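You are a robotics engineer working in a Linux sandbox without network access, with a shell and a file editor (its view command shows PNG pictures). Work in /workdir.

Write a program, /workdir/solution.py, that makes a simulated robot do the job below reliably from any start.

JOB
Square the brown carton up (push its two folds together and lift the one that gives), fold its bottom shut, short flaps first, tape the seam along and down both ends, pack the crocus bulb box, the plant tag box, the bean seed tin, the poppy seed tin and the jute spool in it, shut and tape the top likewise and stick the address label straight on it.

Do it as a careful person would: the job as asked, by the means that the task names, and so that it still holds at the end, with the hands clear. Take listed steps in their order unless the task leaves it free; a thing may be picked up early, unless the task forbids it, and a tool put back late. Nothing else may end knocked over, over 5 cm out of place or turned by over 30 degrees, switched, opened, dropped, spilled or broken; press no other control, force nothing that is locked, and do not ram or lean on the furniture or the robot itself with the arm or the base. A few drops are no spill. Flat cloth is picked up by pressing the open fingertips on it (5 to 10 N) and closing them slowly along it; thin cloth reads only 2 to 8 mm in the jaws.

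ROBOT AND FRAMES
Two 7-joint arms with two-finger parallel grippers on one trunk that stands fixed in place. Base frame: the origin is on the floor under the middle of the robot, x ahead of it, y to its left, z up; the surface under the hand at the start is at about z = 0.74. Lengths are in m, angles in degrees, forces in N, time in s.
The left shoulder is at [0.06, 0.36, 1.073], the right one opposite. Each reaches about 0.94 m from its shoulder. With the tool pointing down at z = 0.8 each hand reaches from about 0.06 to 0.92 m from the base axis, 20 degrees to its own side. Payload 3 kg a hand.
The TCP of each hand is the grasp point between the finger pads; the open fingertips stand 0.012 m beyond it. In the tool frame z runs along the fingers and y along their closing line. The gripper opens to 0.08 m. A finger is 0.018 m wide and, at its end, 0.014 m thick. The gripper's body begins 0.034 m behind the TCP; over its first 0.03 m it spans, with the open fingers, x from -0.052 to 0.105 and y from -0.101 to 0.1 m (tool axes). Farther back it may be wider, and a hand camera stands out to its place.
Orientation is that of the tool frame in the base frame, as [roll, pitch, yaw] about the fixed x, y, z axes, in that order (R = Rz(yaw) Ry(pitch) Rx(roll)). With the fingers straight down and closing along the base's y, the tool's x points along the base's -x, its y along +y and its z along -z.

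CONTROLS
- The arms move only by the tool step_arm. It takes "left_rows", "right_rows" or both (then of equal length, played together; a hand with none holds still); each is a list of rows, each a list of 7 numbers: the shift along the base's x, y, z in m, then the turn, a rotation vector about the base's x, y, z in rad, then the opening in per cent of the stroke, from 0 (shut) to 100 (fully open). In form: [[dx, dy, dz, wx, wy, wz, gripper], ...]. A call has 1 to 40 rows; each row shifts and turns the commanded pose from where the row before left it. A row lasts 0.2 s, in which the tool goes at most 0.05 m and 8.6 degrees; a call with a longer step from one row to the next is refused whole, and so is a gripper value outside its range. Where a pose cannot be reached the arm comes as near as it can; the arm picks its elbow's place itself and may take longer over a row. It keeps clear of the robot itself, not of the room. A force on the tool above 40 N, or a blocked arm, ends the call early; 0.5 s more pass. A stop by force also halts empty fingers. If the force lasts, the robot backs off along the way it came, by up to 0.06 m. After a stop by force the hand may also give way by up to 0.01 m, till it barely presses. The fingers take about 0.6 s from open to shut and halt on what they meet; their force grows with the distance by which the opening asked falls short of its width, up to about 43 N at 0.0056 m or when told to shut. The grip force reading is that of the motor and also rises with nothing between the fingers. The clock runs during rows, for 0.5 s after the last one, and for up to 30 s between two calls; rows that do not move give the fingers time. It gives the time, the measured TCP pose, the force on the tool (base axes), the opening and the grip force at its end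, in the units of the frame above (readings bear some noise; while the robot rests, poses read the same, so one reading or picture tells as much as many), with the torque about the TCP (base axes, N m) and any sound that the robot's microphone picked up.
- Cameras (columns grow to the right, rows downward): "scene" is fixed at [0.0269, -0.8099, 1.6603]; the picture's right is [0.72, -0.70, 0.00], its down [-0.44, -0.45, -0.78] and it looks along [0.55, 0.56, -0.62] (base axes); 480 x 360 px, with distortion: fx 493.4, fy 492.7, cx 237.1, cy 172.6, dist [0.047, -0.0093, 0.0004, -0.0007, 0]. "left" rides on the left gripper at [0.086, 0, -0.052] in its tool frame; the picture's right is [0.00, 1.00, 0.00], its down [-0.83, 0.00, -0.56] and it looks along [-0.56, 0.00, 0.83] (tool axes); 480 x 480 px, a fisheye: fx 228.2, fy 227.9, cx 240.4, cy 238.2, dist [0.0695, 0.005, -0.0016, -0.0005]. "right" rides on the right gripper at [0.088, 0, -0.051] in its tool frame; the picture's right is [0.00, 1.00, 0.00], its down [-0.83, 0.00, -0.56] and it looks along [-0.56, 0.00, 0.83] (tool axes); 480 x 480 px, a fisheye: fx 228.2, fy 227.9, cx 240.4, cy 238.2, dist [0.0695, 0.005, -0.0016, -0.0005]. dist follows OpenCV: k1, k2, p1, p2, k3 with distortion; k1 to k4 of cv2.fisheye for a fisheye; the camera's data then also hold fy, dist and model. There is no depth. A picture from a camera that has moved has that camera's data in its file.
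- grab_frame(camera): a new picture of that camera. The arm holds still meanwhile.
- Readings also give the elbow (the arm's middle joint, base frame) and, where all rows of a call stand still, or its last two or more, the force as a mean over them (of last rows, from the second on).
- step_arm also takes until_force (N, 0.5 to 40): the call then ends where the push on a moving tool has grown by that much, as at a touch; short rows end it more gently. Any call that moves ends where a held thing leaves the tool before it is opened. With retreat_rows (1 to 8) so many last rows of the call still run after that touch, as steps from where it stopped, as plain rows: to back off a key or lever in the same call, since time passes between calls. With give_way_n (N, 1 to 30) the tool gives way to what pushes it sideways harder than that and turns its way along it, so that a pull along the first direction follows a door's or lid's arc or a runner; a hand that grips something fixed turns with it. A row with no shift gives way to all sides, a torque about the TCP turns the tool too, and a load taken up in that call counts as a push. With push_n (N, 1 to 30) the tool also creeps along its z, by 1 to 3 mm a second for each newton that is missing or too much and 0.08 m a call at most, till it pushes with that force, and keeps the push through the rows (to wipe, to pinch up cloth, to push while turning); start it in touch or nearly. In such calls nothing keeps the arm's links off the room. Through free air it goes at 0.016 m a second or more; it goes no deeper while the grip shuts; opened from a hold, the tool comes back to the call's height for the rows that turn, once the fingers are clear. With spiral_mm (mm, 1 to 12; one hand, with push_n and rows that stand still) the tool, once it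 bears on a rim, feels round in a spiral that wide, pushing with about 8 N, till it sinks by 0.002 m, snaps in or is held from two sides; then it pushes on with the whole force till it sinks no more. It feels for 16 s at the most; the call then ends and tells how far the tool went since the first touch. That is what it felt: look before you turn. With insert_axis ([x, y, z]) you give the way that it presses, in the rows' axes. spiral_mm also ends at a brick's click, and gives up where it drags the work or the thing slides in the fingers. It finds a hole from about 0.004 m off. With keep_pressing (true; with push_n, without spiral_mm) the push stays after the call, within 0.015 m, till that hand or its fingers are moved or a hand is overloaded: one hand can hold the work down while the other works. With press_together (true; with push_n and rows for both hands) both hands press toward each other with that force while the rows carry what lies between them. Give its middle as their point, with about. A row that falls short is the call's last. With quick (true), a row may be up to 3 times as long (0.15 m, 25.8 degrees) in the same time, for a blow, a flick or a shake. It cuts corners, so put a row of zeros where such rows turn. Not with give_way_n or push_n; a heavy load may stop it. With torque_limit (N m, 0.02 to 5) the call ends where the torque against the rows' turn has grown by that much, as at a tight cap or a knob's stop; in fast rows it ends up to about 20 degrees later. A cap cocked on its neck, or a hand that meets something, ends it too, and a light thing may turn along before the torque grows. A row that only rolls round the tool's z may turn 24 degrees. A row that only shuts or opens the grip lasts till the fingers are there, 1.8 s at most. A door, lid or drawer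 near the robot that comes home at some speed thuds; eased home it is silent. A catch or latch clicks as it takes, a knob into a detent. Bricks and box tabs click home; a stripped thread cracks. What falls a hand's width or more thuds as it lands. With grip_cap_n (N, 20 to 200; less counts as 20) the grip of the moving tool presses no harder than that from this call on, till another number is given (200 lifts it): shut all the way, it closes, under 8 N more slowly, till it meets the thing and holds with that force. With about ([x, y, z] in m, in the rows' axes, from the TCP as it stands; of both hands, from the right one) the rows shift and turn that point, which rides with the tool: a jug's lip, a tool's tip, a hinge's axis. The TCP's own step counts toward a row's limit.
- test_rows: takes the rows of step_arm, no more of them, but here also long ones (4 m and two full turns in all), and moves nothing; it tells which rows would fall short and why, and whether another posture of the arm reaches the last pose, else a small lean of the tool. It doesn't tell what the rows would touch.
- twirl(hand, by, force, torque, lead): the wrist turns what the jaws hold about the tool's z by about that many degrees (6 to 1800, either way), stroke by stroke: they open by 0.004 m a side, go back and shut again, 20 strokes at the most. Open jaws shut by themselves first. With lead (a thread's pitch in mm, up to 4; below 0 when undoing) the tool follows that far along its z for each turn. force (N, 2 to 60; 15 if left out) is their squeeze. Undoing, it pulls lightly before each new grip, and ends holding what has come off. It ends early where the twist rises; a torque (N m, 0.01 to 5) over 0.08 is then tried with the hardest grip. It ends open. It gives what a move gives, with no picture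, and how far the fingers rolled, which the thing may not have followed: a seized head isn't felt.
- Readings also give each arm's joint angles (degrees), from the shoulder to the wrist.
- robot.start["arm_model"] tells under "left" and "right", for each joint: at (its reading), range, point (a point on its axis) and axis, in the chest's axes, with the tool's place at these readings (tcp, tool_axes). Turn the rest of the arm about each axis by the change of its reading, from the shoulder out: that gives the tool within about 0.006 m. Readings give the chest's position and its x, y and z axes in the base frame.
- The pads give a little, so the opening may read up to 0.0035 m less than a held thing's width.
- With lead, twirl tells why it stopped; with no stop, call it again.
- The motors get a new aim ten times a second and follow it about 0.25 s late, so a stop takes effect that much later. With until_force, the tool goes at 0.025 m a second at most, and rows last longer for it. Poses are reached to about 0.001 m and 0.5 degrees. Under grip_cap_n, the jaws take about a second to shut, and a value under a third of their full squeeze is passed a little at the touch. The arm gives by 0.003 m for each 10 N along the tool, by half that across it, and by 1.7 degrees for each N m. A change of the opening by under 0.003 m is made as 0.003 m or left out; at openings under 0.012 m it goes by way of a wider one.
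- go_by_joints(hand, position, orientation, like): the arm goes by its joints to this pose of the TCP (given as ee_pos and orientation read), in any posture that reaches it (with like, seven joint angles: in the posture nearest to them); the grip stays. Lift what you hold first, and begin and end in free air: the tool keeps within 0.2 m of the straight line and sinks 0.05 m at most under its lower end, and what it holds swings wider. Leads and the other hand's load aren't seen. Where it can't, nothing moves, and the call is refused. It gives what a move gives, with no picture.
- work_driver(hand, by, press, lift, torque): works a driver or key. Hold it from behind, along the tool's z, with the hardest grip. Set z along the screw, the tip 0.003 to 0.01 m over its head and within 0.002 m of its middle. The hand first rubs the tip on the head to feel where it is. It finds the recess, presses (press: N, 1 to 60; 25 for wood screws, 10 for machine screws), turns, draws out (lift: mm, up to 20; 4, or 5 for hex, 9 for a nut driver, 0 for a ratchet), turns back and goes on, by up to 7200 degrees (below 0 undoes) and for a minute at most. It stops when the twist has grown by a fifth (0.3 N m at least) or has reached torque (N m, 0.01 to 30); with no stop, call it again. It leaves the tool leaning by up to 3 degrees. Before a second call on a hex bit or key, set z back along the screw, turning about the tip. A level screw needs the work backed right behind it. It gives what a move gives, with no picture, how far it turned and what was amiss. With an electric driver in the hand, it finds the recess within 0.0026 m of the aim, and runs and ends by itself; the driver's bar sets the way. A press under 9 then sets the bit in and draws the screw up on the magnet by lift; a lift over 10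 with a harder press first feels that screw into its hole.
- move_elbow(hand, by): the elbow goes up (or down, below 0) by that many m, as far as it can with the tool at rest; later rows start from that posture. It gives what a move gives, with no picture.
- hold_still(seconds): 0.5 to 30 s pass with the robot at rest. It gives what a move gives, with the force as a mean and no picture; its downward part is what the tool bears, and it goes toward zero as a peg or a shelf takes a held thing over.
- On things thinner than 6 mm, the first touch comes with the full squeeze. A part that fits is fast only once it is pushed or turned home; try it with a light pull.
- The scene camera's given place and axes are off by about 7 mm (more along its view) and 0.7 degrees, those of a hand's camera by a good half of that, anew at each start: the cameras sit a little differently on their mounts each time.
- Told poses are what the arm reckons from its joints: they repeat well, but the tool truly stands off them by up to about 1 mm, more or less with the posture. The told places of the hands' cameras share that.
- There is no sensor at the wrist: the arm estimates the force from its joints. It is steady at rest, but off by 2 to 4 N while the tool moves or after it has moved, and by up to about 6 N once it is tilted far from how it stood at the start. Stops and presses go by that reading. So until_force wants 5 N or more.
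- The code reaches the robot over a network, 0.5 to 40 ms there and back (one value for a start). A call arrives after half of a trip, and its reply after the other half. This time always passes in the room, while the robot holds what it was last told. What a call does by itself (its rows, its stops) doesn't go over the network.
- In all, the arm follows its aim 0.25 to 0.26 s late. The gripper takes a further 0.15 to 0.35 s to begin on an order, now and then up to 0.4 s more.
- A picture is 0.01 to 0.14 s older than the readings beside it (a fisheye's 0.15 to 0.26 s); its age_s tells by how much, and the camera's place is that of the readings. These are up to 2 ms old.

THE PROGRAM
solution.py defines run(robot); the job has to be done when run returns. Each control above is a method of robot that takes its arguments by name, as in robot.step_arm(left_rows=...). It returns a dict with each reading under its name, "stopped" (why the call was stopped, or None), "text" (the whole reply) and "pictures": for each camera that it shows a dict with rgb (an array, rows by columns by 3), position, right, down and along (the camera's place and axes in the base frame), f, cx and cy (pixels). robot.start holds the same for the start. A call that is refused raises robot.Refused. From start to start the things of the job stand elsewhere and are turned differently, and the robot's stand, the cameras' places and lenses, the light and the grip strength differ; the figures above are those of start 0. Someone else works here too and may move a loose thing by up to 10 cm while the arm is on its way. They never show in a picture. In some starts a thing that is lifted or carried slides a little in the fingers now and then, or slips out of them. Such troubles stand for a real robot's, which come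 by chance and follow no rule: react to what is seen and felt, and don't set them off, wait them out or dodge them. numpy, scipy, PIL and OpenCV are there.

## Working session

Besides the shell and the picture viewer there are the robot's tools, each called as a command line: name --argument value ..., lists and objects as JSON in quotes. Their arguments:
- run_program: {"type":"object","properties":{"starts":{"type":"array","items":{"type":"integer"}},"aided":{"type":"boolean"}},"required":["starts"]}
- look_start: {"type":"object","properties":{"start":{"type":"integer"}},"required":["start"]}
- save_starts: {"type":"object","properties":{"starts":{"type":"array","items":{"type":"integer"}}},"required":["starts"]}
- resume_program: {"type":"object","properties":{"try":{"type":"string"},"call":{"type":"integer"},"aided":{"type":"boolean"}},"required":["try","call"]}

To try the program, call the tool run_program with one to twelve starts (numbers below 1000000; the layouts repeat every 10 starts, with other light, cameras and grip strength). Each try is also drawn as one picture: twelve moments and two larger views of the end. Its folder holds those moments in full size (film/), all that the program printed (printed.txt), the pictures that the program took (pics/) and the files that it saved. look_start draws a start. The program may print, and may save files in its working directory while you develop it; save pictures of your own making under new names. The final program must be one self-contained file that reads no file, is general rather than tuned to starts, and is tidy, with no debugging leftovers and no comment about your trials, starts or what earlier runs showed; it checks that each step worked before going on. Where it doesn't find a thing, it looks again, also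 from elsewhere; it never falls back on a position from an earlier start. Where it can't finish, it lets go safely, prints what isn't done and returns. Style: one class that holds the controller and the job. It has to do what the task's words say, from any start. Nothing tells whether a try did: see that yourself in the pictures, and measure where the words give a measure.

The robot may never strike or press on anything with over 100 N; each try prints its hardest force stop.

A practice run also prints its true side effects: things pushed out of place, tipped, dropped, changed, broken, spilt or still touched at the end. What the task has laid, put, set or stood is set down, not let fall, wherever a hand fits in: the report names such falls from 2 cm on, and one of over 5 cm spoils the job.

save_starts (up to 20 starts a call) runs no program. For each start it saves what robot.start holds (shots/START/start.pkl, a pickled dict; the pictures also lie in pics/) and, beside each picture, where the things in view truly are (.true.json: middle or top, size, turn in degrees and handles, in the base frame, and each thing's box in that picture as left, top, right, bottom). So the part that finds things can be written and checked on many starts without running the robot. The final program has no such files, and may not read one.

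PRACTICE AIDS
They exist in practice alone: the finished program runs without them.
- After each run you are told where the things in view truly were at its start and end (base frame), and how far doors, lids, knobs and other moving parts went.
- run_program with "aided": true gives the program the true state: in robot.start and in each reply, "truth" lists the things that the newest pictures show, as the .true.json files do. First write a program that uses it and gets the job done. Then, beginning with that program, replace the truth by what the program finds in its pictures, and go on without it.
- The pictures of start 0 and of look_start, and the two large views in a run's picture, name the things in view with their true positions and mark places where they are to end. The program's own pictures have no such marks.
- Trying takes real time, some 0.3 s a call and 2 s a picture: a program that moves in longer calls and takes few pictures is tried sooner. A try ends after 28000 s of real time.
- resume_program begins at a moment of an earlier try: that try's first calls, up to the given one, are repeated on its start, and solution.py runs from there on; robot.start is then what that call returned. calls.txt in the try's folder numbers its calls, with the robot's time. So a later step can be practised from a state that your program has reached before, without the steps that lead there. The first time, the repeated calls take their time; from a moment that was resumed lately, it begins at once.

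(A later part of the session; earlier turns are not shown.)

View /workdir/v/a1.png

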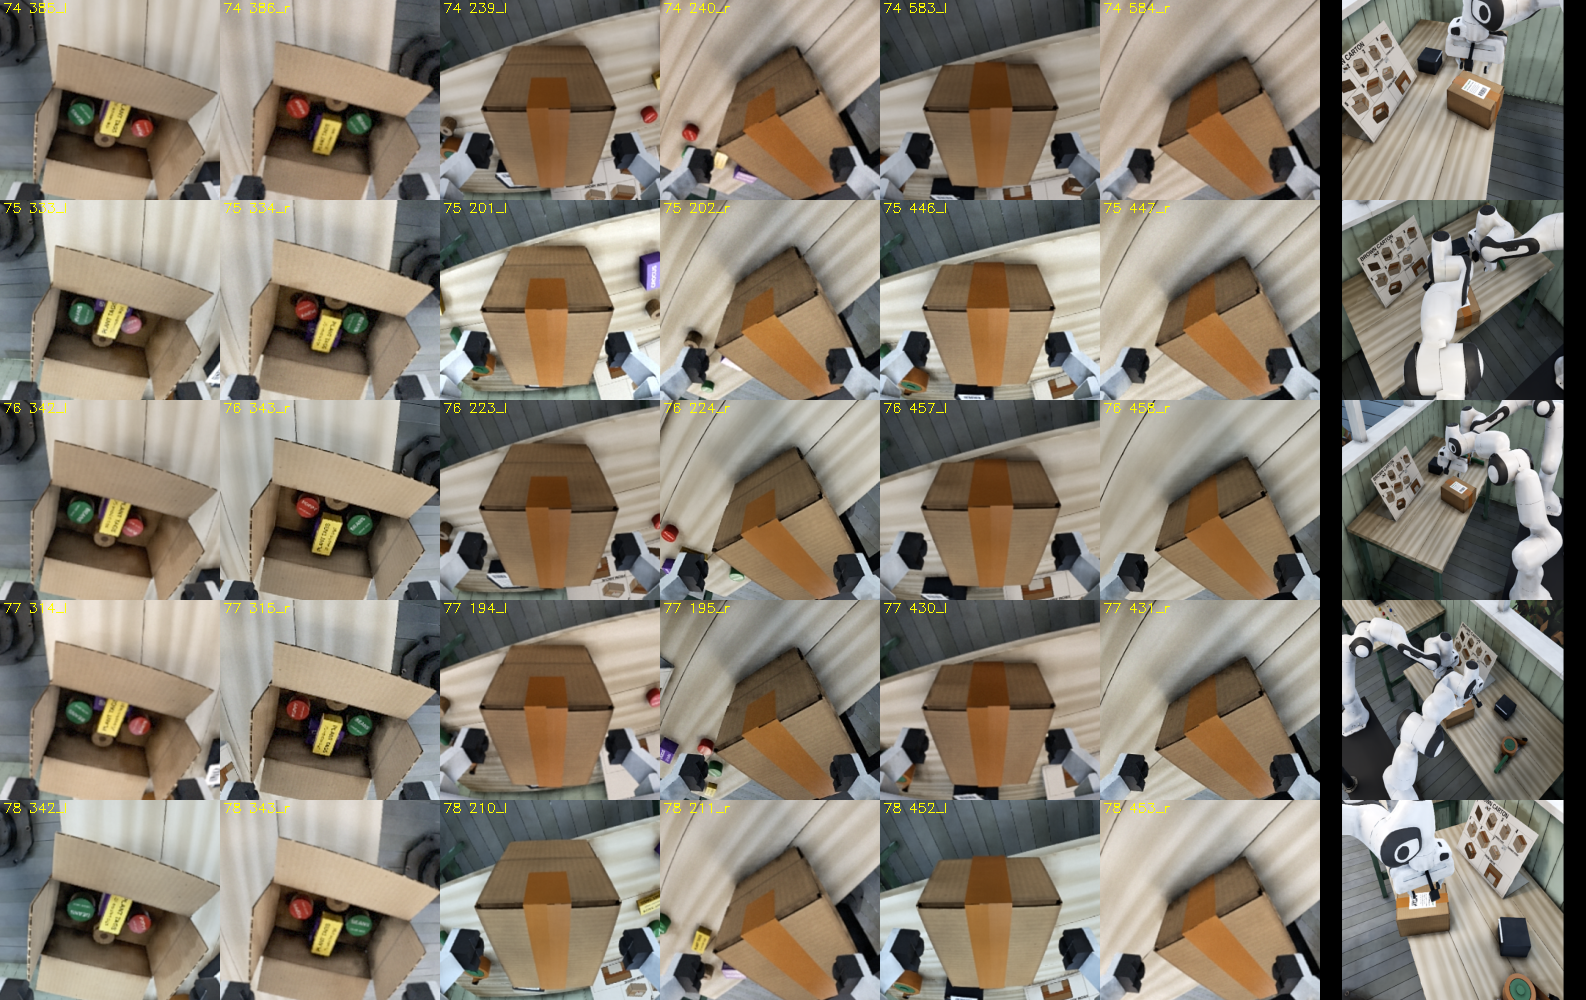

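View /workdir/v/a2.png

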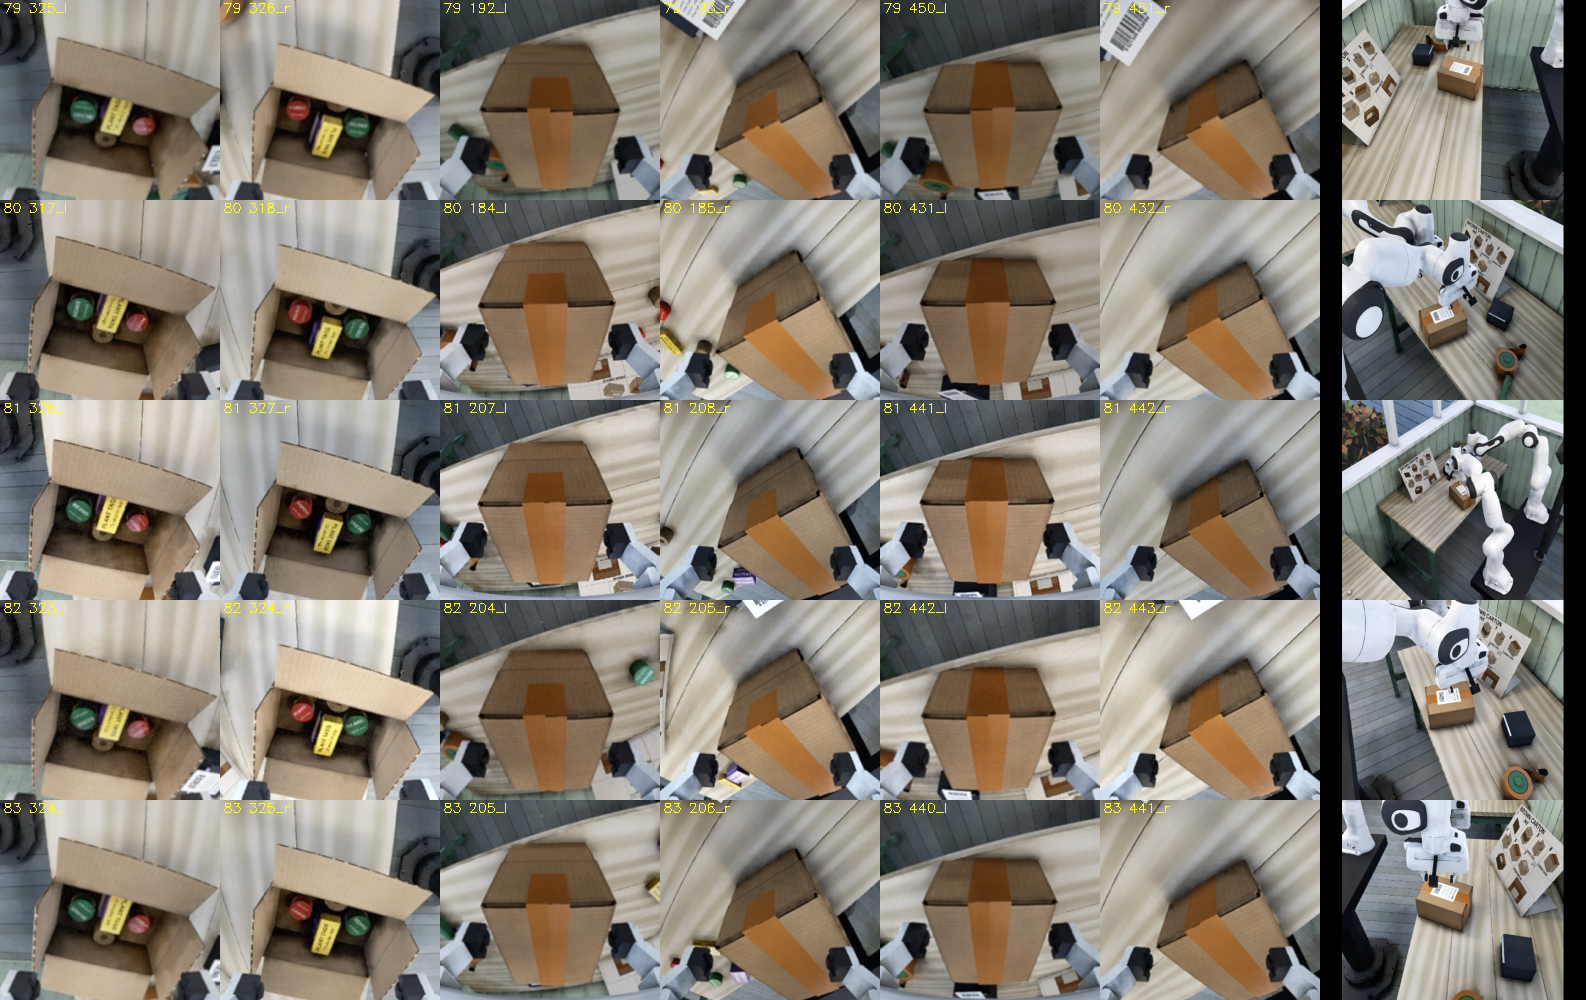

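```bash
cd /workdir && cmp solution.py keep/final_109.py && echo same && wc -l solution.py && python3 -m py_compile solution.py && echo compiles && grep -nE "open\(|pickle|imwrite|np\.load|np\.save|truth|import " solution.py; grep -n "^class \|^def " solution.py; ls -dt */ | head
```

```text
same
1927 solution.py
compiles
7:import contextlib
8:import itertools
9:import re
10:from collections import Counter
11:from types import SimpleNamespace
13:import cv2
14:import numpy as np
15:from scipy.ndimage import binary_erosion, binary_fill_holes
16:from scipy.optimize import least_squares
17:from scipy.spatial.transform import Rotation
18:from scipy.stats import siegelslopes
58:def sind(angle):
62:def cosd(angle):
66:def unit(vector):
70:def wrap(angle, period=360):
74:def steps(first, last, size):
79:def about(axis, angle):
83:def altered(thing, **changes):
87:def axes(thing):
93:def moved(thing, ahead, aside=0.0):
99:def apart(first, second):
103:def blend(first, last, share):
110:def pointing(fingers, camera):
117:def leaning(toward, lean, camera):
122:def tips_at(point, turn, opening):
126:def tips_on(point, normal, turn, opening):
131:def shifted(stop, by=0.0, opening=None):
136:def drawn_back(stop, by):
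140:def lean_and_spin(hand, turn):
149:def wrist(hand, place, turn):
155:def in_reach(hand, place, turn):
163:def block(middle, *edges):
168:def drum(middle, axis, radius):
176:def filled(low, high, spacing=0.012):
182:def hinges(carton):
192:def hinge_height(name):
196:def flap_axes(out, angle, up=UP):
201:def carton_middle(carton):
206:def carton_top(carton):
210:def flap_hinge(carton, name):
217:def carton_parts(carton):
232:def good_parts(good):
241:def gun_parts(gun):
250:def grown(parts):
255:def feeder_parts(label):
261:def relief(parts, margin):
283:def hand_points(pose):
291:def forearm_points(hand, pose):
310:def ramp(value, low, high):
314:def likeness(colours, kind):
332:def view_of(hand, picture):
343:def balanced(view):
356:def mounted(view, mount):
362:def colours_at(view, points):
375:def share_at(views, points, kind):
384:def patch(middle, first, second, spacing=0.003):
390:def framed(view, parts, slack, kind, hidden=()):
414:def pixels(frame, points):
419:def silhouette(frame, parts, step=1):
427:def overlap(frames, parts):
433:def outline(frame, parts):
453:def edges_near(frame, parts, reach):
477:def misses(view, corners, rays, ends):
484:def nudged(thing, by):
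490:def figures(thing):
498:def rough_fit(frames, model, guess, strides, keys):
517:def fine_fit(frames, model, thing):
535:def fitted(views, kind, model, guesses, slack, hidden=()):
548:def best_of(things, least=-1.0):
554:def blobs(views, kind, height, size, but=()):
567:def find_blank(views):
576:def carton_variants(carton):
592:def find_carton(views, guess, doubted=False):
604:def find_good(views, name, carton, gun, last=None):
633:def find_packed(views, name, carton):
654:def gun_colours(gun):
659:def green_bars(views):
675:def find_gun(views, last=None):
695:def find_feeder(views, last=None):
706:def find_label(views, last):
717:def label_on_carton(views, carton):
731:def tape_shares(view, carton, way):
740:def gun_in_hand(view, place, turn):
756:def find_table_edge(views):
761:def calibration(views, blank):
785:class Packer:
1926:def run(robot):
__pycache__/
runs/
keep/
dev/
v/
src/
shots/
pics/
start0/
```

View /workdir/v/a1.png

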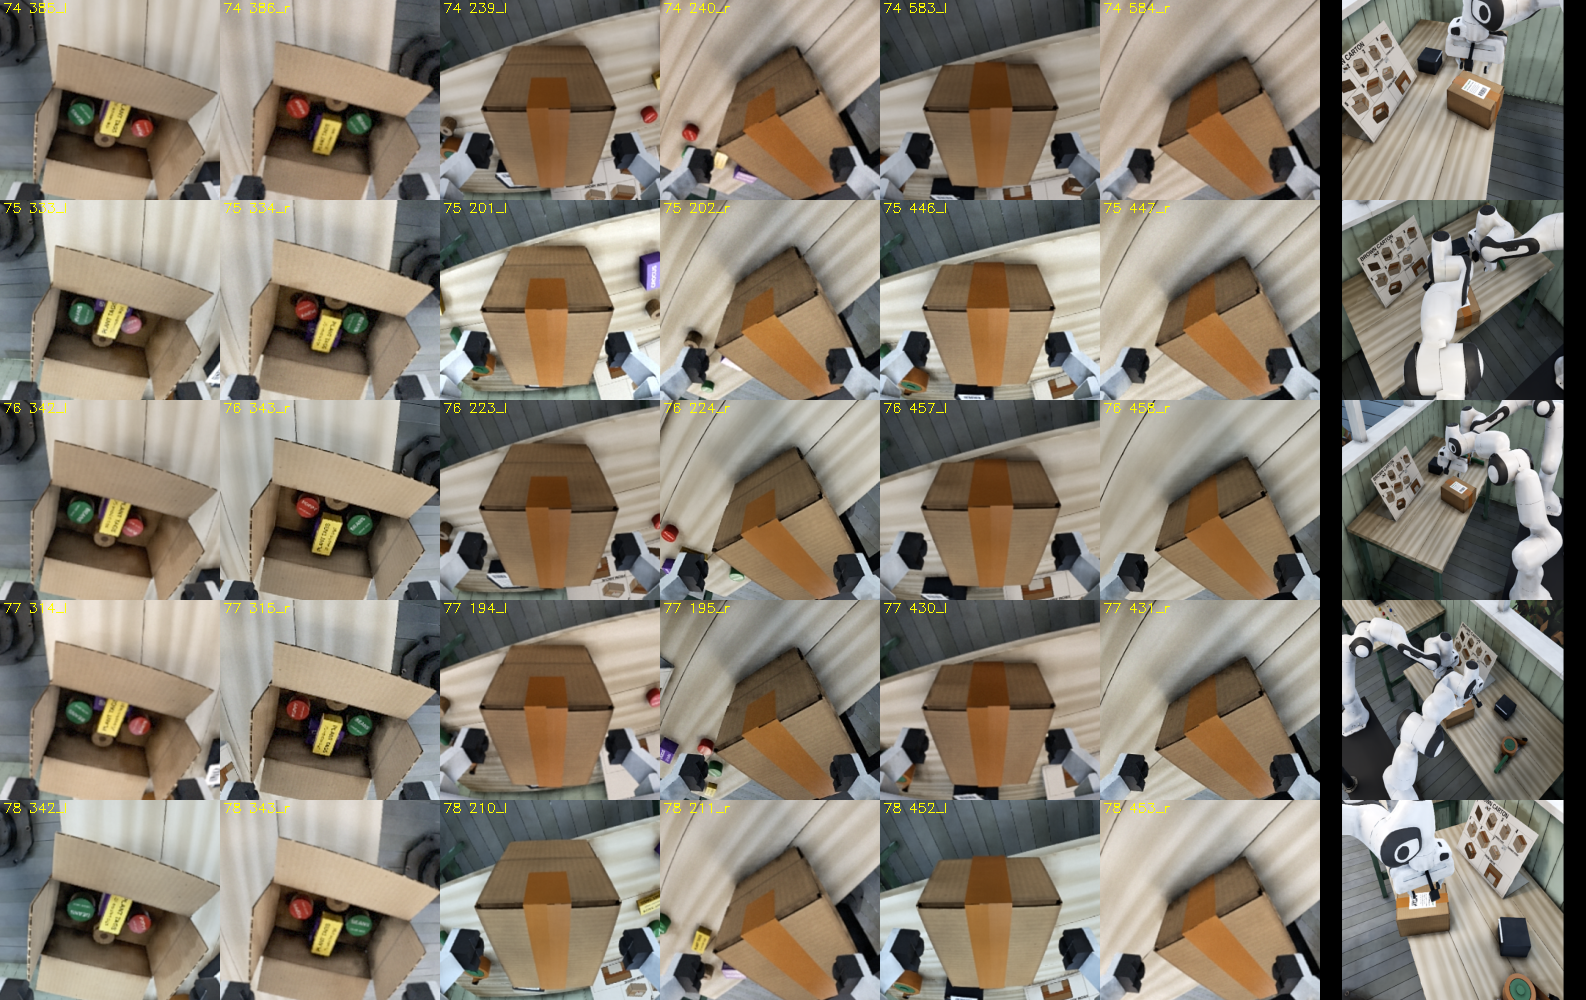

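View /workdir/v/a2.png

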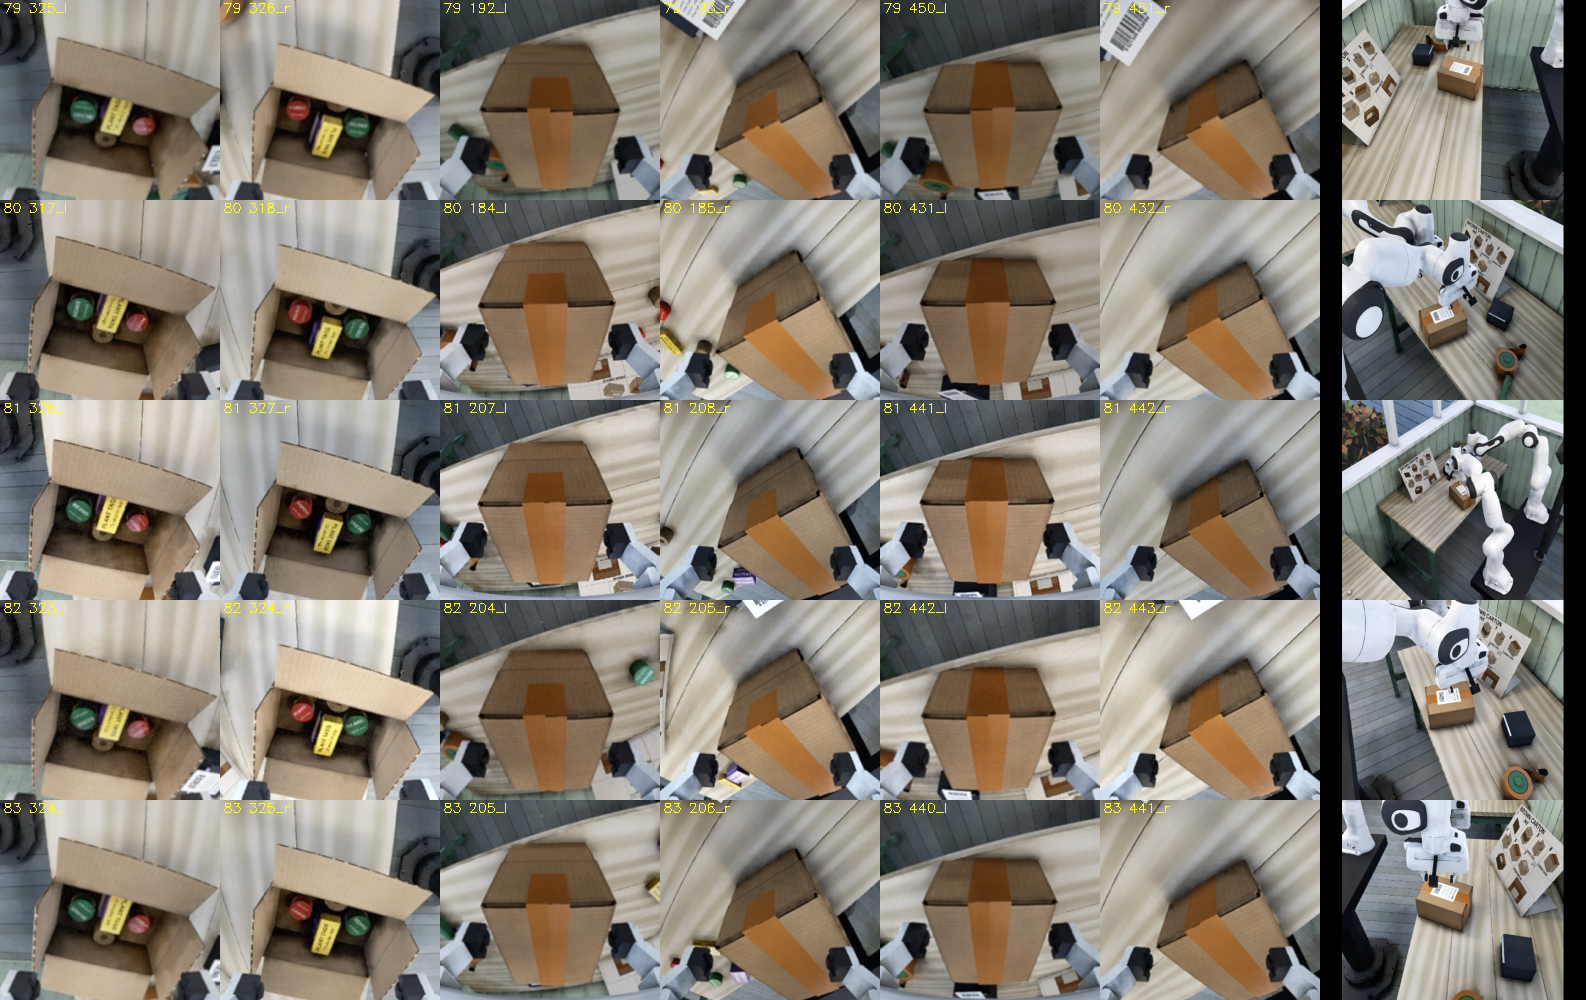

